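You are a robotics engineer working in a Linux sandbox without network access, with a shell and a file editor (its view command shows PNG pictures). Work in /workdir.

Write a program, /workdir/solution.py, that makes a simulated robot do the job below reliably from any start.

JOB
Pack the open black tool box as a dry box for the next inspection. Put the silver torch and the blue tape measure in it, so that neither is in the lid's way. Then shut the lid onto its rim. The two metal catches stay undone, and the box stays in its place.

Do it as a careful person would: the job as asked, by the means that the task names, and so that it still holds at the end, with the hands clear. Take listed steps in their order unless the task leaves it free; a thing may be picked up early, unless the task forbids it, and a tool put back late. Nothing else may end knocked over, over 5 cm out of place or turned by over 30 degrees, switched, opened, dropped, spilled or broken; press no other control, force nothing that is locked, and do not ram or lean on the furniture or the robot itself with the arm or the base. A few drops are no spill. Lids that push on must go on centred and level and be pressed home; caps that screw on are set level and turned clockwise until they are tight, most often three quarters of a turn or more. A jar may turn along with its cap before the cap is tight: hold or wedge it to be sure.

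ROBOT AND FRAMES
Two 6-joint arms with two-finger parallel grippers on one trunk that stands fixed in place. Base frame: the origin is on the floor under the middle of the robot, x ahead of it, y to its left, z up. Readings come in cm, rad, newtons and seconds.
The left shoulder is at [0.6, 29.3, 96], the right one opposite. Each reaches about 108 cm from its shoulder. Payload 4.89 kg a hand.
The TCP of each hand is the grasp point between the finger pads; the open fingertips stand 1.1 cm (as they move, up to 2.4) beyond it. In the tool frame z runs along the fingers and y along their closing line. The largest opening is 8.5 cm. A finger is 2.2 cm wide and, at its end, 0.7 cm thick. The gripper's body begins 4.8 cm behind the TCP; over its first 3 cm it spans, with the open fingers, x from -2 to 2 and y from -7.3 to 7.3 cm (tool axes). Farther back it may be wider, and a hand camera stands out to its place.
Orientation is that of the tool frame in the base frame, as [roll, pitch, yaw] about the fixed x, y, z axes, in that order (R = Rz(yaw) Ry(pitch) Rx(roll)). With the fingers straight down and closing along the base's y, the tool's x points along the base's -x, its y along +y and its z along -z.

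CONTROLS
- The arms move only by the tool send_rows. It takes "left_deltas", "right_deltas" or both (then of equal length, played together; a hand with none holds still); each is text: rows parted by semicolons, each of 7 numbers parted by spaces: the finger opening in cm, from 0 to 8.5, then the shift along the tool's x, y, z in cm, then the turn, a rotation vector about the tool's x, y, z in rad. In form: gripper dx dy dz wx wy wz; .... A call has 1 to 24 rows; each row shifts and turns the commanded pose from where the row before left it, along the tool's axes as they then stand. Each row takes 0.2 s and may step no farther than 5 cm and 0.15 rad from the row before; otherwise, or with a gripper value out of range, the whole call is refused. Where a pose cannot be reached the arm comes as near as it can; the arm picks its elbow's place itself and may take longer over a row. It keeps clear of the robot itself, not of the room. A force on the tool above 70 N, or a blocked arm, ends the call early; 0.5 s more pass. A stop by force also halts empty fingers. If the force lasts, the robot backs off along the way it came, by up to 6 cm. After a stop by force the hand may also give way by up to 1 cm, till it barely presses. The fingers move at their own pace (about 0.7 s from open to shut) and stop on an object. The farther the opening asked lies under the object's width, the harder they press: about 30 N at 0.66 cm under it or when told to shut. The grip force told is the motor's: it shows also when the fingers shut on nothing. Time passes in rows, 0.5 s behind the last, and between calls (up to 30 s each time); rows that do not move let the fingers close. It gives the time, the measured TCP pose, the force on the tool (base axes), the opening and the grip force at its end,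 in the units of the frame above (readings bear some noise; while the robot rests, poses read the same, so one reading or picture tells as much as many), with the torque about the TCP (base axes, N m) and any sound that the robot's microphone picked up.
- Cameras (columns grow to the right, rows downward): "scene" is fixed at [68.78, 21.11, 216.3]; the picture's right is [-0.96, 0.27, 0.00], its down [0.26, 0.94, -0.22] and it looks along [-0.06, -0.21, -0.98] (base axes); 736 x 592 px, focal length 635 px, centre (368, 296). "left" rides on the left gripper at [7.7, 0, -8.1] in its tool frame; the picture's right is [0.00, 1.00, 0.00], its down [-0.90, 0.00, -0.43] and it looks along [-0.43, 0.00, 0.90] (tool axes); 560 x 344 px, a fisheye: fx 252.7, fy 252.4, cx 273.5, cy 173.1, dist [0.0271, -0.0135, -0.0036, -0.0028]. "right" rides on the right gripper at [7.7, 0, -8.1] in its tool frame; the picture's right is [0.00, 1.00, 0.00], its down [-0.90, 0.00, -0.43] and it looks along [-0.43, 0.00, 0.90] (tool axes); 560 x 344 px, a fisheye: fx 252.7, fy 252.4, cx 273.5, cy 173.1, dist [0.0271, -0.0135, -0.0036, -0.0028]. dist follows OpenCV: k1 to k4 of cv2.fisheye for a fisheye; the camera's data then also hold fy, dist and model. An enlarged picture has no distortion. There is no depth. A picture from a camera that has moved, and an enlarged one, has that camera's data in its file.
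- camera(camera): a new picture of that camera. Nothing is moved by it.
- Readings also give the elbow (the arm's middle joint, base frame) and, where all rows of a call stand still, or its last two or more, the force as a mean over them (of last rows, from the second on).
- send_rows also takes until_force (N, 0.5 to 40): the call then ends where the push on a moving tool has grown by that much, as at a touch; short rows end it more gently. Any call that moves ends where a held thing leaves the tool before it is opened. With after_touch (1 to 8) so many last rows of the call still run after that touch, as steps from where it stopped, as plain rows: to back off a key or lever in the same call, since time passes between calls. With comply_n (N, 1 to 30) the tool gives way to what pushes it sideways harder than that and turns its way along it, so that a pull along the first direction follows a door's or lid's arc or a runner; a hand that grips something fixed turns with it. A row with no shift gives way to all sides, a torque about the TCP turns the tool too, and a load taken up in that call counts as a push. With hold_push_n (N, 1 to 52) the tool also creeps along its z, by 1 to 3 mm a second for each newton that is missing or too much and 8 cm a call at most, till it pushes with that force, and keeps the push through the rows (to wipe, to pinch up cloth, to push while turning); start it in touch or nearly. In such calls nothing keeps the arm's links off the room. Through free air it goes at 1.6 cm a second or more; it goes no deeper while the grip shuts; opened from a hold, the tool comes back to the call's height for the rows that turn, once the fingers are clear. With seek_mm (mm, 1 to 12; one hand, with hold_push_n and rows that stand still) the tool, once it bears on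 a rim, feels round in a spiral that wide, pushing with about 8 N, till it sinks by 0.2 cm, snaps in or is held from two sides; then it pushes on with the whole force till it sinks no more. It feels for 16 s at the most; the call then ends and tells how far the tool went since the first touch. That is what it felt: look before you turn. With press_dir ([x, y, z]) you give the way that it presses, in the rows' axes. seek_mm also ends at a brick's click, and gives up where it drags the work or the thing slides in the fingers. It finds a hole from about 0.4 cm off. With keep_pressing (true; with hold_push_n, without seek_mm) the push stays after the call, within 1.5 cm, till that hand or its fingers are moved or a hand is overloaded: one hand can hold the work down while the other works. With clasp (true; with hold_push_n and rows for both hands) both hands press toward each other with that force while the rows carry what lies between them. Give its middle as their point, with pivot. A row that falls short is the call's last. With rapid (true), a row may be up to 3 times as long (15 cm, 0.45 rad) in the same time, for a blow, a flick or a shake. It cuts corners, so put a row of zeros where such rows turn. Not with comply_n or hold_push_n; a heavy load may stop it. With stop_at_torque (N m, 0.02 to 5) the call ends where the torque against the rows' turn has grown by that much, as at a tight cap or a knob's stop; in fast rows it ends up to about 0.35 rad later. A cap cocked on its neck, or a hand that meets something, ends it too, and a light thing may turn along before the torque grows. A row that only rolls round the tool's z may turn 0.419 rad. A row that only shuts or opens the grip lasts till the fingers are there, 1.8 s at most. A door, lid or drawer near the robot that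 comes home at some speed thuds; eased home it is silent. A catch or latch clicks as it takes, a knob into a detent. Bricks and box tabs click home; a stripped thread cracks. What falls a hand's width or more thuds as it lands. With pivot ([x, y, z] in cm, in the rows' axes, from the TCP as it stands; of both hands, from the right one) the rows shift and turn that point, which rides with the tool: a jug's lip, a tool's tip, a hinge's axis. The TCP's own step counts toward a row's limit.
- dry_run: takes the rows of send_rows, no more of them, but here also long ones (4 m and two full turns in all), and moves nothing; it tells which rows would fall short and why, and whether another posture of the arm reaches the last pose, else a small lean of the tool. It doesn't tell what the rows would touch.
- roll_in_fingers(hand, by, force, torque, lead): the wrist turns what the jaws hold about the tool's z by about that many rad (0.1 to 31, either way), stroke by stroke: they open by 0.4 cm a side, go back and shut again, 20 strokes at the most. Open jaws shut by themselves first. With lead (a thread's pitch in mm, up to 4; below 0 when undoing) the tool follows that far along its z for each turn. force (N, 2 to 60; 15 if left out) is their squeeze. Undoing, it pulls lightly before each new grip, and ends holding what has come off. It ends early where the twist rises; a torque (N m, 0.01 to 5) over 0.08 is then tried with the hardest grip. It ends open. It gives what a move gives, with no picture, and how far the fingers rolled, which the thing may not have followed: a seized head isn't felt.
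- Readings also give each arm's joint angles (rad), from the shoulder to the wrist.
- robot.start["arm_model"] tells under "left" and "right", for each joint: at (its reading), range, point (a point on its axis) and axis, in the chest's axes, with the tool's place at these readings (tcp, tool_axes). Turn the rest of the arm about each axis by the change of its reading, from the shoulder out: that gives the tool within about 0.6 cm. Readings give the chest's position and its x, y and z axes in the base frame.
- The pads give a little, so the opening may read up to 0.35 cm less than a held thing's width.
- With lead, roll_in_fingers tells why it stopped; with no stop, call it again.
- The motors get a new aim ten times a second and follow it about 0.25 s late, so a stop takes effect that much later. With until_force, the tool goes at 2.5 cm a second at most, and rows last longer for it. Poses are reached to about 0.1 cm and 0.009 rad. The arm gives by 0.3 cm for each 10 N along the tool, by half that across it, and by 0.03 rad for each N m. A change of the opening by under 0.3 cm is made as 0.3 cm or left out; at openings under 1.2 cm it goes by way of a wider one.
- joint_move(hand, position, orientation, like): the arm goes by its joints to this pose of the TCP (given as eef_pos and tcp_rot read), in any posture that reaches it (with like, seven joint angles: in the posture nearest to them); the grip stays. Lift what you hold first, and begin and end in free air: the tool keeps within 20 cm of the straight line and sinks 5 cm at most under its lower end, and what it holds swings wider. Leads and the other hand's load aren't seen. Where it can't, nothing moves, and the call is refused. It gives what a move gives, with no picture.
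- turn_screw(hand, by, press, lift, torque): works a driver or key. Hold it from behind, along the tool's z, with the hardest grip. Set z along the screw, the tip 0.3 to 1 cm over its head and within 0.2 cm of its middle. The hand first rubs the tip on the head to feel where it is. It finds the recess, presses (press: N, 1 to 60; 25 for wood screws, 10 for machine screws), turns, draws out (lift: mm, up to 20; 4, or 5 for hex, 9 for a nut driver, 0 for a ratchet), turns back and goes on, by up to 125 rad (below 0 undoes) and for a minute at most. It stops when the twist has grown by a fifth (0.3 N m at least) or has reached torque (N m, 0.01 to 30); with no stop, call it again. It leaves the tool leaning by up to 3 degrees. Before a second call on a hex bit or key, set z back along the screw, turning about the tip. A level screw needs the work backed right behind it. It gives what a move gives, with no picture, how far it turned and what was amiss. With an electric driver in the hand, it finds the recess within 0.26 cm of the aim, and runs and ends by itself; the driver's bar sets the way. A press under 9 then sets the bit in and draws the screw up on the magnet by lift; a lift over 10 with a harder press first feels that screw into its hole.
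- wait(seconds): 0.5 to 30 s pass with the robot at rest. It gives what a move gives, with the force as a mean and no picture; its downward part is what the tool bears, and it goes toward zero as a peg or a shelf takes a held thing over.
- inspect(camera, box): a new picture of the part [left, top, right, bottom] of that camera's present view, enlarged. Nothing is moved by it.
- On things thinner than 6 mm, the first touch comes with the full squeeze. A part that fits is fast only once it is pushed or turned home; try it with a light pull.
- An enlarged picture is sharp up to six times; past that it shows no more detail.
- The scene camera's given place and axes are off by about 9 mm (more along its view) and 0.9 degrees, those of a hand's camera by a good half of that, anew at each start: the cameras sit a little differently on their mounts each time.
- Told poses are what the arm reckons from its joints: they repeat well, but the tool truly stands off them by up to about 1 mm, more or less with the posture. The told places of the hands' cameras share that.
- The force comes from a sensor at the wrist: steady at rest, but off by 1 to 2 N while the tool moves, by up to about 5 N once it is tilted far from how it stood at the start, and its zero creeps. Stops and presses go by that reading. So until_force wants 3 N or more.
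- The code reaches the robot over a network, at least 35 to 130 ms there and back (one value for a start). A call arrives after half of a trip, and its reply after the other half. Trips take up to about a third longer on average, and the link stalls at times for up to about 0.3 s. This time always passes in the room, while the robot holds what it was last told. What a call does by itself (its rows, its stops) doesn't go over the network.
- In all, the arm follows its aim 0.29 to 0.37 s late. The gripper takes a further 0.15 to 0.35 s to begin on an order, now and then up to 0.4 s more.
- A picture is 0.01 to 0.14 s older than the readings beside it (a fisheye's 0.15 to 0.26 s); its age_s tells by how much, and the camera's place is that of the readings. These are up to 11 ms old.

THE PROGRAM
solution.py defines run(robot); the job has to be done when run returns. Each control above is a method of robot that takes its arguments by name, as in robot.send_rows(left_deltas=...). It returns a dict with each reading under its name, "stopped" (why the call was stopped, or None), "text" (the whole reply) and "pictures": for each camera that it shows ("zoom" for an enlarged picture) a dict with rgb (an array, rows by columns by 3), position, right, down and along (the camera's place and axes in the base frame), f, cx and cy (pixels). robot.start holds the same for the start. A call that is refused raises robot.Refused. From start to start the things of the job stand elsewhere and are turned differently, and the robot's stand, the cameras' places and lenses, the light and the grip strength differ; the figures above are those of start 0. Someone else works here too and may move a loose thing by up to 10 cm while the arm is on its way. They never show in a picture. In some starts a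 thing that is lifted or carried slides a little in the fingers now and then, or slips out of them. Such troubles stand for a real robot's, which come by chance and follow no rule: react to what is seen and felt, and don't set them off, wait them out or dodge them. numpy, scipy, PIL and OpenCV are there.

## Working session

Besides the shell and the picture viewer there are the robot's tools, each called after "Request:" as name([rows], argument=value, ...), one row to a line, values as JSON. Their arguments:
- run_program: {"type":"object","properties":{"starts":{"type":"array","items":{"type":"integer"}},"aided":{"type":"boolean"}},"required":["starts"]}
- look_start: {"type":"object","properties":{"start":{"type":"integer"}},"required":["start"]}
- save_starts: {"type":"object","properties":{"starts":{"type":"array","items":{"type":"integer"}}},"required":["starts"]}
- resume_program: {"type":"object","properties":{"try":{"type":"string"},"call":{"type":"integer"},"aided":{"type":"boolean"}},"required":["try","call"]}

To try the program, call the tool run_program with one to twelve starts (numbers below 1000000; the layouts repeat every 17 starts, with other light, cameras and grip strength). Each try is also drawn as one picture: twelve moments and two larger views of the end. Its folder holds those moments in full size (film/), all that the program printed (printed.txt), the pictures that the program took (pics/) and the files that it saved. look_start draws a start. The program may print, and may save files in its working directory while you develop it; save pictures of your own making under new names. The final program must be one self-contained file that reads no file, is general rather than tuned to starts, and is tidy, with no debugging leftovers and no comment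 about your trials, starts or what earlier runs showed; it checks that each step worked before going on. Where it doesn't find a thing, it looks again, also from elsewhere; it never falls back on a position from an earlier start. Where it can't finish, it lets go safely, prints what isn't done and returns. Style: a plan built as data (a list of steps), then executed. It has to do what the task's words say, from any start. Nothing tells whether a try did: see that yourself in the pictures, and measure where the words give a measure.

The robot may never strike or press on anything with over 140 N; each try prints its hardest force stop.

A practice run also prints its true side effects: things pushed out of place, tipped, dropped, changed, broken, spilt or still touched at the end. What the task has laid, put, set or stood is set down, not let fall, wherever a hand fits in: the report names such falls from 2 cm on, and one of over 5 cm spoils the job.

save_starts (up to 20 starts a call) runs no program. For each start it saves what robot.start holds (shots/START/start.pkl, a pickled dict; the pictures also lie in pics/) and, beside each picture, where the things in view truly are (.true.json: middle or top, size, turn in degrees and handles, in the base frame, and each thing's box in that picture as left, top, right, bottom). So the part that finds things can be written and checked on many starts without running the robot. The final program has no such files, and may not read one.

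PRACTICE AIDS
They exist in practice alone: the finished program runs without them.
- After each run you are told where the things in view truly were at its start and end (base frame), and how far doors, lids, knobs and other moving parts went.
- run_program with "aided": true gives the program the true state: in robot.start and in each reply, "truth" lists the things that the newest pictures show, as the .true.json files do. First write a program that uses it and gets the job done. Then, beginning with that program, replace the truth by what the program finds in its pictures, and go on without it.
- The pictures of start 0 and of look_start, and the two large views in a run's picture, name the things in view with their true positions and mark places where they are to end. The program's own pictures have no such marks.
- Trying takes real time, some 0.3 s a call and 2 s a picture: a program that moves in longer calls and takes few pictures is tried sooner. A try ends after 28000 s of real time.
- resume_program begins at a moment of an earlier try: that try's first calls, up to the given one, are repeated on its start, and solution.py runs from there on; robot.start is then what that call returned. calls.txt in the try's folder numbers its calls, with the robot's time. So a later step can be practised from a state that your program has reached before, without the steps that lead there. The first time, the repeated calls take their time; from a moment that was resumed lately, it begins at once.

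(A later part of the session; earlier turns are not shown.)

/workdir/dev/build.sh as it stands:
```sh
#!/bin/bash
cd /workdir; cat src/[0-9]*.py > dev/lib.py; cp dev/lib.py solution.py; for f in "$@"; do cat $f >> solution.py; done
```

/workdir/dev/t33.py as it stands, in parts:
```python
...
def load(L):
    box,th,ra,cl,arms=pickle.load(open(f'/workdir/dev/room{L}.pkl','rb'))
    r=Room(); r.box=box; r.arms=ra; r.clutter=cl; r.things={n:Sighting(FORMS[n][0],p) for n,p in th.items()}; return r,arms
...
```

```bash
cd /workdir && for s in 20 32 36; do echo == $s; grep -v "measure_box" runs/029_start$s/trace.txt | cut -c1-130; done; cd dev; python - <<'EOF'
from common import *
st,log=pickle.load(open('/workdir/runs/029_start36/log.pkl','rb'))
for i,(n,kw,r) in enumerate(log[50:60],51):
    if 'right_eef_pos' in r: print(i,n,r['time_s'],r['right_eef_pos'],r['right_tcp_rot'],r['right_grip_width'],[(t['name'],t['centre'],t['yaw']) for t in r.get('truth',[]) if t['name'] in('torch','power bank')])
EOF
```

```text
== 20
#27 Done: find and measure the open box.
#33 locate spot torc [ 60.2 -24.2  93.1] yaw 19 form 0 score 0.81
#40 locate spot tape [74.  30.7 93.1] yaw -49 form 0 score 0.51
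#40 Done: find the torch and the tape measure.
#40 plan_packing torc right hold 0 cost 0.85+0.67 to [72.5 -4.  93.5]
#45 find_again spot torc [ 60.6 -24.   93.1] yaw 21 form 0 score 0.80 off 0.4 2
#48 find_again spot torc [ 59.2 -24.6  93.1] yaw 21 form 0 score 0.69 off 1.5 -0
#51 find_again spot torc [ 60.6 -24.   93.1] yaw 21 form 0 score 0.81 off 0.0 -0
#53 grip width 2.90
#61 set_down True off [-0.02 -0.02  0.04]
#65 find_again spot torc [72.3 -3.4 93.5] yaw -92 form 0 score 1.11 off 0.6 -2
#65 Done: torch.
== 32
#26 Done: find and measure the open box.
#32 locate spot torc [ 72.1 -25.3  93.1] yaw -171 form 0 score 0.84
#39 locate spot tape [59.3 41.  93.1] yaw 51 form 0 score 0.89
#39 Done: find the torch and the tape measure.
#39 plan_packing torc right hold 0 cost 1.09+0.78 to [79.9 -1.6 93.5]
#45 find_again spot torc [ 72.1 -25.1  93.1] yaw -171 form 0 score 0.86 off 0.2 0
#48 find_again spot torc [ 72.5 -25.1  93.1] yaw -173 form 0 score 0.81 off 0.4 -2
#49 grip width 2.92
#59 set_down True off [0.04 0.   0.06]
#63 find_again spot torc [79.7 -3.  93.5] yaw 87 form 0 score 0.92 off 1.4 -0
#63 Done: torch.
== 36
#27 Done: find and measure the open box.
#33 locate spot torc [ 57.6 -48.7  92.9] yaw 64 form 0 score 0.86
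#47 locate spot tape [57.2 42.8 92.9] yaw 90 form 0 score 0.85
#47 Done: find the torch and the tape measure.
#47 plan_packing torc right hold 0 cost 0.78+0.69 to [71.1 -0.7 93.3]
#52 find_again spot torc [ 58.  -48.7  92.9] yaw 62 form 0 score 0.87 off 0.4 -2
#55 find_again spot torc [ 57.8 -49.1  92.9] yaw 64 form 0 score 0.83 off 0.4 2
#56 grip width 2.93
#58 [stopped] stopped in row 13 (right hand): the held thing left the tool; the commanded pose is now th
#58 [!] heard: thud
#58 glide stopped in row 13 (right hand): the held thing left the tool; the commanded pose is now the measured one
#58 The torch has slipped out of the fingers.
#59 move_thing False
#70 locate spot torc [ 73.  -25.2  92.9] yaw 88 form 0 score 0.75
#70 plan_packing torc right hold 0 cost 1.53+0.42 to [71.1 -0.7 93.3]
#74 find_again spot torc [ 73.2 -25.6  92.9] yaw 88 form 0 score 0.70 off 0.4 -0
#77 find_again spot torc [ 73.2 -25.6  92.9] yaw 88 form 0 score 0.70 off 0.0 -0
#78 grip width 2.97
#86 set_down True off [-0.02 -0.    0.05]
#90 find_again spot torc [71.3 -0.7 93.3] yaw 107 form 0 score 0.97 off 0.2 -0
#90 Done: torch.
51 wait 132.2 [52.59, -48.43, 104.6] [2.71, -0.005, 1.112] 5.61 [('torch', [57.8, -48.5, 95.2], 63.0), ('power bank', [78.0, -36.5, 94.1], 90.0)]
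53 send_rows 137.1 [56.44, -50.07, 96.36] [2.707, 0.0, 1.091] 5.61 [('torch', [57.8, -48.5, 95.2], 63.0), ('power bank', [78.0, -36.5, 94.1], 90.0)]
54 wait 138.2 [56.44, -50.08, 96.36] [2.707, 0.0, 1.091] 5.61 [('torch', [57.8, -48.5, 95.2], 63.0), ('power bank', [78.0, -36.5, 94.1], 90.0)]
56 send_rows 140.4 [56.43, -50.08, 96.36] [2.7, 0.004, 1.087] 2.93 [('torch', [57.9, -48.5, 95.2], 64.0), ('power bank', [78.0, -36.5, 94.1], 90.0)]
57 send_rows 144.4 [53.01, -48.37, 113.44] [2.709, 0.0, 1.087] 2.93 [('torch', [54.5, -46.8, 112.3], 64.0), ('power bank', [78.0, -36.5, 94.1], 90.0)]
58 send_rows 147.6 [69.19, -23.25, 115.72] [2.705, -0.002, 1.578] 0.0 [('torch', [73.0, -25.5, 95.2], 90.0), ('power bank', [78.0, -36.5, 94.1], 106.0)]
59 send_rows 149.7 [69.19, -23.22, 115.72] [2.704, -0.003, 1.579] 5.63 [('torch', [73.0, -25.5, 95.2], 90.0), ('power bank', [78.0, -36.5, 94.1], 106.0)]
60 send_rows 154.1 [28.02, -49.92, 130.11] [-3.138, 0.0, 3.138] 5.63 [('torch', [73.0, -25.5, 95.2], 90.0)]
```

View /workdir/runs/029_start36/film.png

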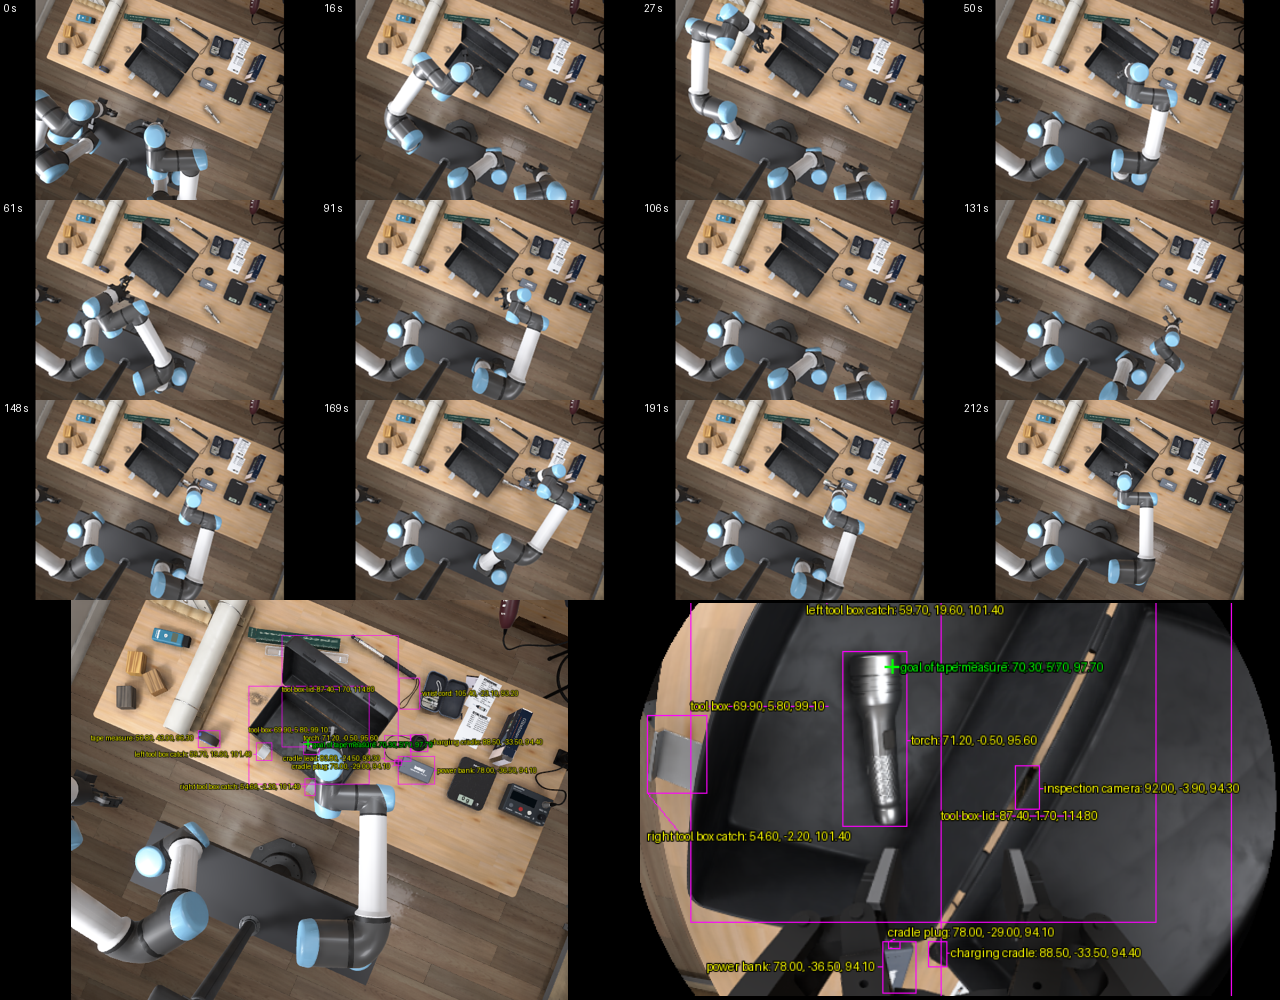

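```bash
cd /workdir && cat src/68_clutter.py; python - <<'EOF'
import cv2,numpy as np,glob
f=sorted(glob.glob('runs/029_start36/pics/*scene.png')); print(f)
a,b=cv2.imread(f[1]),cv2.imread(f[2])
c=lambda i: cv2.resize(i[130:330,400:640],None,fx=3,fy=3,interpolation=cv2.INTER_CUBIC)
cv2.imwrite('view/a.png',np.hstack([c(a),c(b)]))
EOF
```

```text
class Clutter:
    """The bench's near edge, its bare parts, and the space over it that no view could see past."""

    CELL = 1.5

    def __init__(self, room, views):
        self.corner = np.array([36, -84, room.bench + 1.2])
        self.points = self.corner + self.CELL * np.moveaxis(np.indices((52, 113, 9)), 0, -1)
        self.passed, self.blocked = np.zeros((2,) + self.points.shape[:-1])
        self.edge = self.near_edge(room, views)
        self.add(room, views)

    @staticmethod
    def near_edge(room, views):
        """The line x = a + b y across which the dull floor gives way to the bright bench."""
        lines, y = grid(np.arange(36, 70, 0.5), np.linspace(-0.2, 0.2, 21)), np.arange(-60, 61, 3.0)
        step = np.zeros(len(lines))
        for view in views:
            usable = view.beside_box(room)
            near, far = (view.pixels(np.dstack(np.broadcast_arrays(lines[:, :1] + lines[:, 1:] * y + x, y, room.bench)))
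                         for x in (-1, 1))
            rise = view.sample(view.maps["wood"], far) - view.sample(view.maps["wood"], near)
            step += (rise * view.sample(usable, near) * view.sample(usable, far)).sum(1)
        return lines[np.argmax(step)]

    def inland(self, points):
        """How far points lie beyond the bench's near edge."""
        return points[..., 0] - self.edge[0] - self.edge[1] * points[..., 1]

    def add(self, room, views):
        """Count for each cell the views that see wood behind it and those that do not."""
        spikes = 1.7 * np.vstack([np.eye(3), -np.eye(3)])
        things = [np.vstack([ball[:3] + ball[3] * spikes for ball in seen.balls()]) for seen in room.things.values()]
        for seen in room.things.values():
            self.passed += cdist(self.points.reshape(-1, 3), seen.balls()[:, :3]).min(1).reshape(self.passed.shape) < 4
        for view in views:
            pixels = view.pixels(self.points)
            known = view.sample(view.beside_box(room) * (1 - view.cover(things)), pixels)
            grey = view.sample(view.maps["grey"], pixels)
            self.passed += known * (grey < 0.2)
            self.blocked += known * grey * (unit(view.pose[:3, 3] - self.points)[..., 2] > 0.45)
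        filled = (self.passed < 0.2 * self.blocked) & (self.blocked > 2.3) & (self.inland(self.points) > 2)
        heaps = ndimage.label(filled)[0]
        empty = ~np.isin(heaps, heaps[..., :4][heaps[..., :4] > 0])
        empty[-1] = False
        bare = (self.passed > 0.9 + 0.7 * self.blocked) & (self.inland(self.points) > 1.5)
        self.to_heap = self.CELL * (ndimage.distance_transform_edt(empty) - 0.5)
        self.to_cover = self.CELL * (ndimage.distance_transform_edt(bare[..., :1]) - 0.5)

    def read(self, field, points):
        """A field's values at the cells nearest to these points, and how far the points lie outside the cells."""
        cells = (points - self.corner) / self.CELL
        nearest = np.clip(cells, 0, np.subtract(field.shape, 1))
        return (ndimage.map_coordinates(field, np.moveaxis(nearest, -1, 0), order=1),
                self.CELL * np.linalg.norm(cells - nearest, axis=-1))

    def distance(self, points):
        within, outside = self.read(self.to_heap, points)
        return np.hypot(np.maximum(within, 0), outside)

    def bare_round(self, points):
        """How far the bench has been seen bare round the places under these points."""
        return self.read(self.to_cover, points)[0]


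['runs/029_start36/pics/000_scene.png', 'runs/029_start36/pics/005_scene.png', 'runs/029_start36/pics/081_scene.png', 'runs/029_start36/pics/083_scene.png', 'runs/029_start36/pics/106_scene.png']
```

View /workdir/view/a.png

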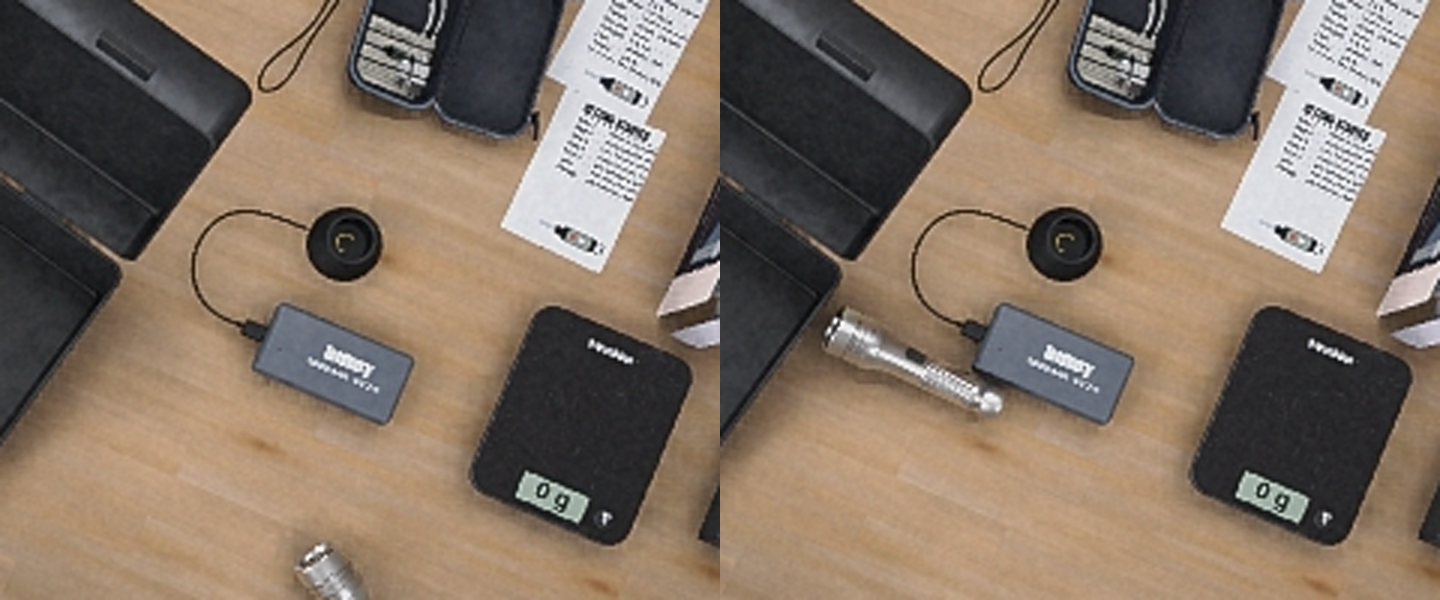

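```bash
cd /workdir && dev/build.sh && cp solution.py dev/final_v3.py && md5sum solution.py && diff dev/final_v2.py solution.py; awk 'length>120' solution.py | wc -l; python -m pyflakes solution.py 2>&1 | head; cat dev/contents.py
```

```text
40fe2901df5321b673776b14f1e89e6f  solution.py
225,226c225,226
<     holds = [Hold(frame(axis(x)), 3.0, 2.0, (15, 30, 45, 55), (10, 20, 30), dislike, True)
<              for x, dislike in ((-2, 0), (-4, 0.5))]
---
>     holds = [Hold(frame(axis(x)), 2 * radius(x), 2.0, (15, 30, 45, 55), (10, 20, 25), dislike, True)
>              for x, dislike in ((-2, 0), (-4, 0.5), (-6.2, 1.5), (6.4, 1.5))]     # all of them off the switch
0
python3.13: No module named pyflakes
import sys, glob, re, numpy as np, cv2
tiles=[]
for run in sorted(glob.glob('/workdir/runs/%s_start*' % sys.argv[1])):
    scenes=sorted(glob.glob(run+'/pics/*_scene.png'))
    hands=sorted(p for p in glob.glob(run+'/pics/*.png') if 'scene' not in p)
    num=lambda p:int(p.split('/')[-1][:3])
    before=[p for p in hands if num(p)<num(scenes[-4])-2][-2:]   # the two content checks come before the lid's four scene looks
    row=[cv2.resize(cv2.imread(p)[:,70:490],(252,206),interpolation=cv2.INTER_AREA) for p in before]
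    t=np.clip(255*(np.hstack(row)/255.)**0.7,0,255).astype(np.uint8)
    cv2.putText(t,run.split('start')[-1],(4,20),0,0.7,(0,255,0),2); tiles.append(t)
while len(tiles)%3: tiles.append(0*tiles[0])
cv2.imwrite('/workdir/view/contents.png',np.vstack([np.hstack(tiles[i:i+3]) for i in range(0,len(tiles),3)]))
```

Request:
run_program(starts=[204,205,206,207,208,209,210,211,212,213,214,215])

```text
start 204: the program ran to its end; ended at 293 s after 124 calls; force stops 0; side effects: none; picture: runs/030_start204/film.png
truly, at the start (base frame, cm): torch middle [71.0, -37.2, 95.2], turned 143.0 degrees; tool box middle [72.6, -3.0, 99.1], turned -88.0 degrees; tape measure middle [61.6, 36.6, 96.3], turned -46.0 degrees; tool box lid middle [90.6, -2.4, 114.8], turned to 105.0 degrees (shut 0.0, open 105.0); right tool box catch middle [59.9, -14.7, 101.4], turned to 90.0 degrees (shut 0.0, open 90.0)
truly, at the end (base frame, cm): torch middle [73.3, -9.4, 95.6], turned 121.0 degrees; tool box middle [72.6, -3.0, 99.1], turned -88.0 degrees; tape measure middle [74.5, 6.2, 96.7], turned -43.0 degrees; tool box lid middle [72.7, -3.0, 109.8], turned to -0.0 degrees (shut 0.0, open 105.0)
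truly, parts that move: tool box lid turns from 0 (shut) to 105 (open) degrees: 105 at the start, -0 to 105 on the way, -0 at the end; right tool box catch turns from 0 (shut) to 90 (open) degrees: 90 at the start, 90 to 90 on the way, 90 at the end; left tool box catch turns from 0 (shut) to 90 (open) degrees: 90 at the start, 90 to 90 on the way, 90 at the end; kitchen scale tare button slides from 0 (shut) to 2 (open) mm: -0 at the start, -0 to -0 on the way, -0 at the end; camera box inner flap turns from 0 (shut) to 150 (open) degrees: 93 at the start, 93 to 93 on the way, 93 at the end; camera box dust flap turns from 0 (shut) to 140 (open) degrees: 88.8 at the start, 88.8 to 88.8 on the way, 88.8 at the end; camera box end flap turns from 0 (shut) to 160 (open) degrees: 90 at the start, 90 to 90 on the way, 90 at the end; case zip slides from 104 (shut) to 0 (open) mm: 0 at the start, 0 to 0 on the way, 0 at the end
Done: find and measure the open box.
Done: find the torch and the tape measure.
Done: put the first of the two into the box.
Done: put the second into the box.
Done: see that both lie inside, under the rim.
Done: shut the lid onto its rim.
Done: take the hands clear.

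start 205: the program ran to its end; ended at 327 s after 142 calls; force stops 0; side effects: none; picture: runs/030_start205/film.png
truly, at the start (base frame, cm): torch middle [64.4, -51.8, 95.2], turned 121.0 degrees; tool box middle [67.5, -8.1, 99.1], turned -14.0 degrees; tape measure middle [72.2, 28.1, 96.3], turned 34.0 degrees; tool box lid middle [71.8, 9.4, 114.8], turned to 105.0 degrees (shut 0.0, open 105.0); left tool box catch middle [53.5, -18.2, 101.4], turned to 90.0 degrees (shut 0.0, open 90.0)
truly, at the end (base frame, cm): tool box middle [67.5, -8.1, 99.1], turned -14.0 degrees; tape measure middle [56.5, -2.7, 96.7], turned -89.0 degrees; tool box lid middle [67.5, -8.0, 109.8], turned to -0.0 degrees (shut 0.0, open 105.0)
truly, parts that move: tool box lid turns from 0 (shut) to 105 (open) degrees: 105 at the start, -0 to 105 on the way, -0 at the end; left tool box catch turns from 0 (shut) to 90 (open) degrees: 90 at the start, 90 to 90 on the way, 90 at the end; right tool box catch turns from 0 (shut) to 90 (open) degrees: 90 at the start, 90 to 90 on the way, 90 at the end; kitchen scale tare button slides from 0 (shut) to 2 (open) mm: -0 at the start, -0 to -0 on the way, -0 at the end; camera box dust flap turns from 0 (shut) to 140 (open) degrees: 88.8 at the start, 88.8 to 88.8 on the way, 88.8 at the end; recorder power button slides from 0 (shut) to 2 (open) mm: -0 at the start, -0 to -0 on the way, -0 at the end; camera box inner flap turns from 0 (shut) to 150 (open) degrees: 93 at the start, 93 to 93 on the way, 93 at the end; camera box end flap turns from 0 (shut) to 160 (open) degrees: 90 at the start, 90 to 90 on the way, 90 at the end
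Done: find and measure the open box.
Done: find the torch and the tape measure.
Done: put the first of the two into the box.
The torch has slipped out of the fingers.
Done: put the second into the box.
Done: see that both lie inside, under the rim.
Done: shut the lid onto its rim.
Done: take the hands clear.

start 206: the program ran to its end; ended at 280 s after 123 calls; force stops 0; side effects: none; picture: runs/030_start206/film.png
truly, at the start (base frame, cm): torch middle [57.8, -48.5, 95.2], turned 63.0 degrees; tool box middle [69.9, 5.8, 99.1], turned -103.0 degrees; tape measure middle [56.8, 43.0, 96.3], turned 88.0 degrees; tool box lid middle [87.4, 1.7, 114.8], turned to 105.0 degrees (shut 0.0, open 105.0); right tool box catch middle [54.6, -2.2, 101.4], turned to 90.0 degrees (shut 0.0, open 90.0); left tool box catch middle [59.7, 19.6, 101.4], turned to 90.0 degrees (shut 0.0, open 90.0)
truly, at the end (base frame, cm): tool box middle [69.9, 5.8, 99.1], turned -103.0 degrees; tool box lid middle [70.0, 5.8, 109.8], turned to -0.0 degrees (shut 0.0, open 105.0)
truly, parts that move: tool box lid turns from 0 (shut) to 105 (open) degrees: 105 at the start, -0 to 105 on the way, -0 at the end; right tool box catch turns from 0 (shut) to 90 (open) degrees: 90 at the start, 90 to 90 on the way, 90 at the end; left tool box catch turns from 0 (shut) to 90 (open) degrees: 90 at the start, 90 to 90 on the way, 90 at the end; kitchen scale tare button slides from 0 (shut) to 2 (open) mm: -0 at the start, -0 to -0 on the way, -0 at the end; camera box dust flap turns from 0 (shut) to 140 (open) degrees: 88.8 at the start, 88.8 to 88.8 on the way, 88.8 at the end; recorder power button slides from 0 (shut) to 2 (open) mm: -0 at the start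, -0 to -0 on the way, -0 at the end; record button slides from 0 (shut) to 2 (open) mm: -0 at the start, -0 to -0 on the way, -0 at the end; stop button slides from 0 (shut) to 2 (open) mm: -0 at the start, -0 to -0 on the way, -0 at the end
Done: find and measure the open box.
Done: find the torch and the tape measure.
Done: put the first of the two into the box.
Done: put the second into the box.
Done: see that both lie inside, under the rim.
Done: shut the lid onto its rim.
Done: take the hands clear.

start 207: the program ran to its end; ended at 287 s after 121 calls; force stops 0; side effects: none; picture: runs/030_start207/film.png
truly, at the start (base frame, cm): torch middle [60.5, -24.3, 95.2], turned 19.0 degrees; tool box middle [67.6, 2.0, 99.1], turned -90.0 degrees; tape measure middle [74.3, 31.0, 96.3], turned -65.0 degrees; tool box lid middle [85.6, 2.0, 114.8], turned to 105.0 degrees (shut 0.0, open 105.0); right tool box catch middle [54.5, -9.2, 101.4], turned to 90.0 degrees (shut 0.0, open 90.0); left tool box catch middle [54.5, 13.2, 101.4], turned to 90.0 degrees (shut 0.0, open 90.0)
truly, at the end (base frame, cm): tool box middle [67.6, 2.0, 99.1], turned -90.0 degrees; tool box lid middle [67.7, 2.0, 109.8], turned to -0.0 degrees (shut 0.0, open 105.0)
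truly, parts that move: tool box lid turns from 0 (shut) to 105 (open) degrees: 105 at the start, -0 to 105 on the way, -0 at the end; right tool box catch turns from 0 (shut) to 90 (open) degrees: 90 at the start, 90 to 90 on the way, 90 at the end; left tool box catch turns from 0 (shut) to 90 (open) degrees: 90 at the start, 90 to 90 on the way, 90 at the end; kitchen scale tare button slides from 0 (shut) to 2 (open) mm: -0 at the start, -0 to -0 on the way, -0 at the end; long carton flap turns from 0 (shut) to 150 (open) degrees: 104.9 at the start, 104.9 to 104.9 on the way, 104.9 at the end; meter power button slides from 0 (shut) to 2 (open) mm: -0 at the start, -0 to -0 on the way, -0 at the end
Done: find and measure the open box.
Done: find the torch and the tape measure.
Done: put the first of the two into the box.
Done: put the second into the box.
Done: see that both lie inside, under the rim.
Done: shut the lid onto its rim.
Done: take the hands clear.

start 208: the program ran to its end; ended at 378 s after 156 calls; force stops 0; side effects: none; picture: runs/030_start208/film.png
truly, at the start (base frame, cm): torch middle [74.2, -49.5, 95.2], turned 83.0 degrees; tool box middle [71.8, 7.3, 99.1], turned -174.0 degrees; tape measure middle [70.8, 31.1, 96.3], turned 19.0 degrees; tool box lid middle [73.6, -10.5, 114.8], turned to 105.0 degrees (shut 0.0, open 105.0)
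truly, at the end (base frame, cm): tool box middle [71.8, 7.3, 99.1], turned -174.0 degrees; tool box lid middle [71.8, 7.3, 109.8], turned to -0.0 degrees (shut 0.0, open 105.0)
truly, parts that move: tool box lid turns from 0 (shut) to 105 (open) degrees: 105 at the start, -0 to 105 on the way, -0 at the end; right tool box catch turns from 0 (shut) to 90 (open) degrees: 90 at the start, 90 to 90 on the way, 90 at the end; left tool box catch turns from 0 (shut) to 90 (open) degrees: 90 at the start, 90 to 90 on the way, 90 at the end; kitchen scale tare button slides from 0 (shut) to 2 (open) mm: -0 at the start, -0 to -0 on the way, -0 at the end; camera box dust flap turns from 0 (shut) to 140 (open) degrees: 88.8 at the start, 88.8 to 88.8 on the way, 88.8 at the end; camera box inner flap turns from 0 (shut) to 150 (open) degrees: 93 at the start, 93 to 93 on the way, 93 at the end; recorder power button slides from 0 (shut) to 2 (open) mm: -0 at the start, -0 to -0 on the way, -0 at the end; camera box end flap turns from 0 (shut) to 160 (open) degrees: 90 at the start, 90 to 90 on the way, 90 at the end
Done: find and measure the open box.
Done: find the torch and the tape measure.
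Done: put the first of the two into the box.
Done: put the second into the box.
Done: see that both lie inside, under the rim.
Done: shut the lid onto its rim.
Done: take the hands clear.

start 209: the program ran to its end; ended at 387 s after 157 calls; force stops 0; side effects: none; picture: runs/030_start209/film.png
truly, at the start (base frame, cm): torch middle [64.9, -26.5, 95.2], turned 17.0 degrees; tool box middle [70.0, -4.7, 99.1], turned 7.0 degrees; tape measure middle [74.7, 34.8, 96.3], turned -165.0 degrees; tool box lid middle [67.7, 13.1, 114.8], turned to 105.0 degrees (shut 0.0, open 105.0); left tool box catch middle [60.7, -19.1, 101.4], turned to 90.0 degrees (shut 0.0, open 90.0)
truly, at the end (base frame, cm): torch middle [63.7, -3.2, 95.6], turned 21.0 degrees; tool box middle [70.0, -4.7, 99.1], turned 7.0 degrees; tape measure middle [79.4, -5.2, 96.7], turned 158.0 degrees; tool box lid middle [70.0, -4.6, 109.8], turned to -0.0 degrees (shut 0.0, open 105.0)
truly, parts that move: tool box lid turns from 0 (shut) to 105 (open) degrees: 105 at the start, -0 to 105 on the way, -0 at the end; left tool box catch turns from 0 (shut) to 90 (open) degrees: 90 at the start, 90 to 90 on the way, 90 at the end; right tool box catch turns from 0 (shut) to 90 (open) degrees: 90 at the start, 90 to 90 on the way, 90 at the end; long carton flap turns from 0 (shut) to 150 (open) degrees: 104.9 at the start, 104.9 to 104.9 on the way, 104.9 at the end; meter power button slides from 0 (shut) to 2 (open) mm: -0 at the start, -0 to -0 on the way, -0 at the end; kitchen scale tare button slides from 0 (shut) to 2 (open) mm: -0 at the start, -0 to -0 on the way, -0 at the end; camera power button slides from 0 (shut) to 2 (open) mm: -0 at the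 start, -0 to -0 on the way, -0 at the end; camera light button slides from 0 (shut) to 2 (open) mm: -0 at the start, -0 to -0 on the way, -0 at the end
Done: find and measure the open box.
Done: find the torch and the tape measure.
Done: put the first of the two into the box.
Done: put the second into the box.
Done: see that both lie inside, under the rim.
Done: shut the lid onto its rim.
Done: take the hands clear.

start 210: the program ran to its end; ended at 303 s after 122 calls; force stops 0; side effects: none; picture: runs/030_start210/film.png
truly, at the start (base frame, cm): torch middle [72.9, -45.1, 95.2], turned 146.0 degrees; tool box middle [73.4, -1.1, 99.1], turned -73.0 degrees; tape measure middle [81.5, 28.2, 96.3], turned 5.0 degrees; tool box lid middle [90.5, 4.1, 114.8], turned to 105.0 degrees (shut 0.0, open 105.0)
truly, at the end (base frame, cm): tool box middle [73.4, -1.1, 99.1], turned -73.0 degrees; tool box lid middle [73.4, -1.1, 109.8], turned to -0.0 degrees (shut 0.0, open 105.0)
truly, parts that move: tool box lid turns from 0 (shut) to 105 (open) degrees: 105 at the start, -0 to 105 on the way, -0 at the end; left tool box catch turns from 0 (shut) to 90 (open) degrees: 90 at the start, 90 to 90 on the way, 90 at the end; right tool box catch turns from 0 (shut) to 90 (open) degrees: 90 at the start, 90 to 90 on the way, 90 at the end; kitchen scale tare button slides from 0 (shut) to 2 (open) mm: -0 at the start, -0 to -0 on the way, -0 at the end; recorder power button slides from 0 (shut) to 2 (open) mm: -0 at the start, -0 to -0 on the way, -0 at the end; record button slides from 0 (shut) to 2 (open) mm: -0 at the start, -0 to -0 on the way, -0 at the end; camera box dust flap turns from 0 (shut) to 140 (open) degrees: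 88.8 at the start, 88.8 to 88.8 on the way, 88.8 at the end; long carton flap turns from 0 (shut) to 150 (open) degrees: 104.9 at the start, 104.9 to 104.9 on the way, 104.9 at the end
Done: find and measure the open box.
Done: find the torch and the tape measure.
Done: put the first of the two into the box.
Done: put the second into the box.
Done: see that both lie inside, under the rim.
Done: shut the lid onto its rim.
Done: take the hands clear.

start 211: the program ran to its end; ended at 435 s after 181 calls; force stops 0; side effects: none; picture: runs/030_start211/film.png
truly, at the start (base frame, cm): torch middle [62.7, -29.6, 95.2], turned 161.0 degrees; tool box middle [75.0, 10.3, 99.1], turned 96.0 degrees; tape measure middle [76.8, 43.7, 96.3], turned 13.0 degrees; tool box lid middle [57.1, 8.3, 114.8], turned to 105.0 degrees (shut 0.0, open 105.0)
truly, at the end (base frame, cm): tool box middle [74.9, 10.3, 99.1], turned 96.0 degrees; tool box lid middle [74.9, 10.3, 109.8], turned to -0.0 degrees (shut 0.0, open 105.0)
truly, parts that move: tool box lid turns from 0 (shut) to 105 (open) degrees: 105 at the start, -0 to 105 on the way, -0 at the end; right tool box catch turns from 0 (shut) to 90 (open) degrees: 90 at the start, 90 to 90 on the way, 90 at the end; left tool box catch turns from 0 (shut) to 90 (open) degrees: 90 at the start, 90 to 90 on the way, 90 at the end; kitchen scale tare button slides from 0 (shut) to 2 (open) mm: -0 at the start, -0 to -0 on the way, -0 at the end; long carton flap turns from 0 (shut) to 150 (open) degrees: 104.9 at the start, 104.9 to 104.9 on the way, 104.9 at the end; meter power button slides from 0 (shut) to 2 (open) mm: -0 at the start, -0 to -0 on the way, -0 at the end; practice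 wall hatch turns from 0 (shut) to 130 (open) degrees: 0 at the start, 0 to 0 on the way, 0 at the end; camera power button slides from 0 (shut) to 2 (open) mm: -0 at the start, -0 to -0 on the way, -0 at the end
Done: find and measure the open box.
Done: find the torch and the tape measure.
The tape measure has slipped out of the fingers.
Done: put the first of the two into the box.
The torch has slipped out of the fingers.
Done: put the second into the box.
Done: see that both lie inside, under the rim.
Done: shut the lid onto its rim.
Done: take the hands clear.

start 212: the program ran to its end; ended at 299 s after 124 calls; force stops 0; side effects: none; picture: runs/030_start212/film.png
truly, at the start (base frame, cm): torch middle [62.5, -55.8, 95.2], turned -34.0 degrees; tool box middle [68.6, -0.8, 99.1], turned -41.0 degrees; tape measure middle [57.4, 32.1, 96.3], turned -133.0 degrees; tool box lid middle [80.2, 12.8, 114.8], turned to 105.0 degrees (shut 0.0, open 105.0); left tool box catch middle [51.5, -3.5, 101.4], turned to 90.0 degrees (shut 0.0, open 90.0)
truly, at the end (base frame, cm): torch middle [73.6, -4.4, 95.6], turned -10.0 degrees; tool box middle [68.6, -0.8, 99.1], turned -41.0 degrees; tape measure middle [58.9, 5.8, 96.7], turned -175.0 degrees; tool box lid middle [68.6, -0.7, 109.8], turned to -0.0 degrees (shut 0.0, open 105.0)
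truly, parts that move: tool box lid turns from 0 (shut) to 105 (open) degrees: 105 at the start, -0 to 105 on the way, -0 at the end; left tool box catch turns from 0 (shut) to 90 (open) degrees: 90 at the start, 90 to 90 on the way, 90 at the end; right tool box catch turns from 0 (shut) to 90 (open) degrees: 90 at the start, 90 to 90 on the way, 90 at the end; kitchen scale tare button slides from 0 (shut) to 2 (open) mm: -0 at the start, -0 to -0 on the way, -0 at the end; recorder power button slides from 0 (shut) to 2 (open) mm: -0 at the start, -0 to -0 on the way, -0 at the end; camera box dust flap turns from 0 (shut) to 140 (open) degrees: 88.8 at the start, 88.8 to 88.8 on the way, 88.8 at the end; camera box inner flap turns from 0 (shut) to 150 (open) degrees: 93 at the start, 93 to 93 on the way, 93 at the end; camera box end flap turns from 0 (shut) to 160 (open) degrees: 90 at the start, 90 to 90 on the way, 90 at the end
Done: find and measure the open box.
Done: find the torch and the tape measure.
Done: put the first of the two into the box.
Done: put the second into the box.
Done: see that both lie inside, under the rim.
Done: shut the lid onto its rim.
Done: take the hands clear.

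start 213: the program ran to its end; ended at 346 s after 143 calls; force stops 0; side effects: none; picture: runs/030_start213/film.png
truly, at the start (base frame, cm): torch middle [59.9, -29.0, 95.2], turned 19.0 degrees; tool box middle [68.4, -7.6, 99.1], turned 177.0 degrees; tape measure middle [76.8, 16.7, 96.3], turned -58.0 degrees; tool box lid middle [67.4, -25.6, 114.8], turned to 105.0 degrees (shut 0.0, open 105.0); right tool box catch middle [58.0, 6.1, 101.4], turned to 90.0 degrees (shut 0.0, open 90.0)
truly, at the end (base frame, cm): torch middle [74.3, -8.1, 95.6], turned -5.0 degrees; tool box middle [68.4, -7.4, 99.1], turned 177.0 degrees; tape measure middle [59.2, -9.2, 96.7], turned -63.0 degrees; tool box lid middle [68.4, -7.4, 109.8], turned to -0.0 degrees (shut 0.0, open 105.0)
truly, parts that move: tool box lid turns from 0 (shut) to 105 (open) degrees: 105 at the start, -0 to 105 on the way, -0 at the end; right tool box catch turns from 0 (shut) to 90 (open) degrees: 90 at the start, 90 to 90 on the way, 90 at the end; left tool box catch turns from 0 (shut) to 90 (open) degrees: 90 at the start, 90 to 90 on the way, 90 at the end; kitchen scale tare button slides from 0 (shut) to 2 (open) mm: -0 at the start, -0 to -0 on the way, -0 at the end; recorder power button slides from 0 (shut) to 2 (open) mm: -0 at the start, -0 to -0 on the way, -0 at the end; camera box dust flap turns from 0 (shut) to 140 (open) degrees: 88.8 at the start, 88.8 to 88.8 on the way, 88.8 at the end; camera box inner flap turns from 0 (shut) to 150 (open) degrees: 93 at the start, 93 to 93 on the way, 93 at the end; long carton flap turns from 0 (shut) to 150 (open) degrees: 104.9 at the start, 104.9 to 104.9 on the way, 104.9 at the end
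Done: find and measure the open box.
Done: find the torch and the tape measure.
Done: put the first of the two into the box.
Done: put the second into the box.
Done: see that both lie inside, under the rim.
Done: shut the lid onto its rim.
Done: take the hands clear.

start 214: the program ran to its end; ended at 292 s after 134 calls; force stops 0; side effects: none; picture: runs/030_start214/film.png
truly, at the start (base frame, cm): torch middle [66.8, -40.9, 95.2], turned 105.0 degrees; tool box middle [61.2, 10.3, 99.1], turned 87.0 degrees; tape measure middle [66.2, 39.1, 96.3], turned -152.0 degrees; tool box lid middle [43.3, 11.1, 114.8], turned to 105.0 degrees (shut 0.0, open 105.0)
truly, at the end (base frame, cm): tool box middle [61.5, 10.3, 99.1], turned 88.0 degrees; tool box lid middle [61.4, 10.3, 109.8], turned to -0.0 degrees (shut 0.0, open 105.0)
truly, parts that move: tool box lid turns from 0 (shut) to 105 (open) degrees: 105 at the start, -0 to 105 on the way, -0 at the end; left tool box catch turns from 0 (shut) to 90 (open) degrees: 90 at the start, 90 to 90 on the way, 90 at the end; right tool box catch turns from 0 (shut) to 90 (open) degrees: 90 at the start, 90 to 90 on the way, 90 at the end; kitchen scale tare button slides from 0 (shut) to 2 (open) mm: -0 at the start, -0 to -0 on the way, -0 at the end; camera box dust flap turns from 0 (shut) to 140 (open) degrees: 88.8 at the start, 88.8 to 88.8 on the way, 88.8 at the end; camera box inner flap turns from 0 (shut) to 150 (open) degrees: 93 at the start, 93 to 93 on the way, 93 at the end; recorder power button slides from 0 (shut) to 2 (open) mm: -0 at the start, -0 to -0 on the way, -0 at the end; camera box end flap turns from 0 (shut) to 160 (open) degrees: 90 at the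 start, 90 to 90 on the way, 90 at the end
Done: find and measure the open box.
Done: find the torch and the tape measure.
Done: put the first of the two into the box.
Done: put the second into the box.
Done: see that both lie inside, under the rim.
Done: shut the lid onto its rim.
Done: take the hands clear.

start 215: the program ran to its end; ended at 294 s after 123 calls; force stops 0; side effects: none; picture: runs/030_start215/film.png
truly, at the start (base frame, cm): torch middle [63.5, -40.5, 95.2], turned 78.0 degrees; tool box middle [62.9, -3.0, 99.1], turned -121.0 degrees; tape measure middle [64.9, 24.9, 96.3], turned -94.0 degrees; tool box lid middle [78.3, -12.1, 114.8], turned to 105.0 degrees (shut 0.0, open 105.0); right tool box catch middle [45.9, -6.0, 101.4], turned to 90.0 degrees (shut 0.0, open 90.0)
truly, at the end (base frame, cm): tool box middle [62.9, -3.0, 99.1], turned -121.0 degrees; tool box lid middle [62.9, -3.0, 109.8], turned to -0.0 degrees (shut 0.0, open 105.0)
truly, parts that move: tool box lid turns from 0 (shut) to 105 (open) degrees: 105 at the start, -0 to 105 on the way, -0 at the end; right tool box catch turns from 0 (shut) to 90 (open) degrees: 90 at the start, 90 to 90 on the way, 90 at the end; left tool box catch turns from 0 (shut) to 90 (open) degrees: 90 at the start, 90 to 90 on the way, 90 at the end; kitchen scale tare button slides from 0 (shut) to 2 (open) mm: -0 at the start, -0 to -0 on the way, -0 at the end; camera box inner flap turns from 0 (shut) to 150 (open) degrees: 93 at the start, 93 to 93 on the way, 93 at the end; camera box dust flap turns from 0 (shut) to 140 (open) degrees: 88.8 at the start, 88.8 to 88.8 on the way, 88.8 at the end; long carton flap turns from 0 (shut) to 150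 (open) degrees: 104.9 at the start, 104.9 to 104.9 on the way, 104.9 at the end; camera box end flap turns from 0 (shut) to 160 (open) degrees: 90 at the start, 90 to 90 on the way, 90 at the end
Done: find and measure the open box.
Done: find the torch and the tape measure.
Done: put the first of the two into the box.
Done: put the second into the box.
Done: see that both lie inside, under the rim.
Done: shut the lid onto its rim.
Done: take the hands clear.
```

```bash
cd /workdir && python dev/contents.py 030; for s in 204 205 206 207 208 209 210 211 212 213 214 215; do echo -n "$s thuds: "; grep -ci thud runs/030_start$s/calls.txt; done; sed -n 55,62p runs/030_start205/calls.txt | cut -c1-200
```

```text
204 thuds: 0
205 thuds: 0
206 thuds: 0
207 thuds: 0
208 thuds: 0
209 thuds: 0
210 thuds: 0
211 thuds: 0
212 thuds: 0
213 thuds: 0
214 thuds: 0
215 thuds: 0
55 145.6 s send_rows
56 149.5 s send_rows
57 151.4 s send_rows
58 154.5 s send_rows
59 155.6 s wait
60 155.7 s camera
61 161.4 s send_rows
62 164.6 s send_rows
```

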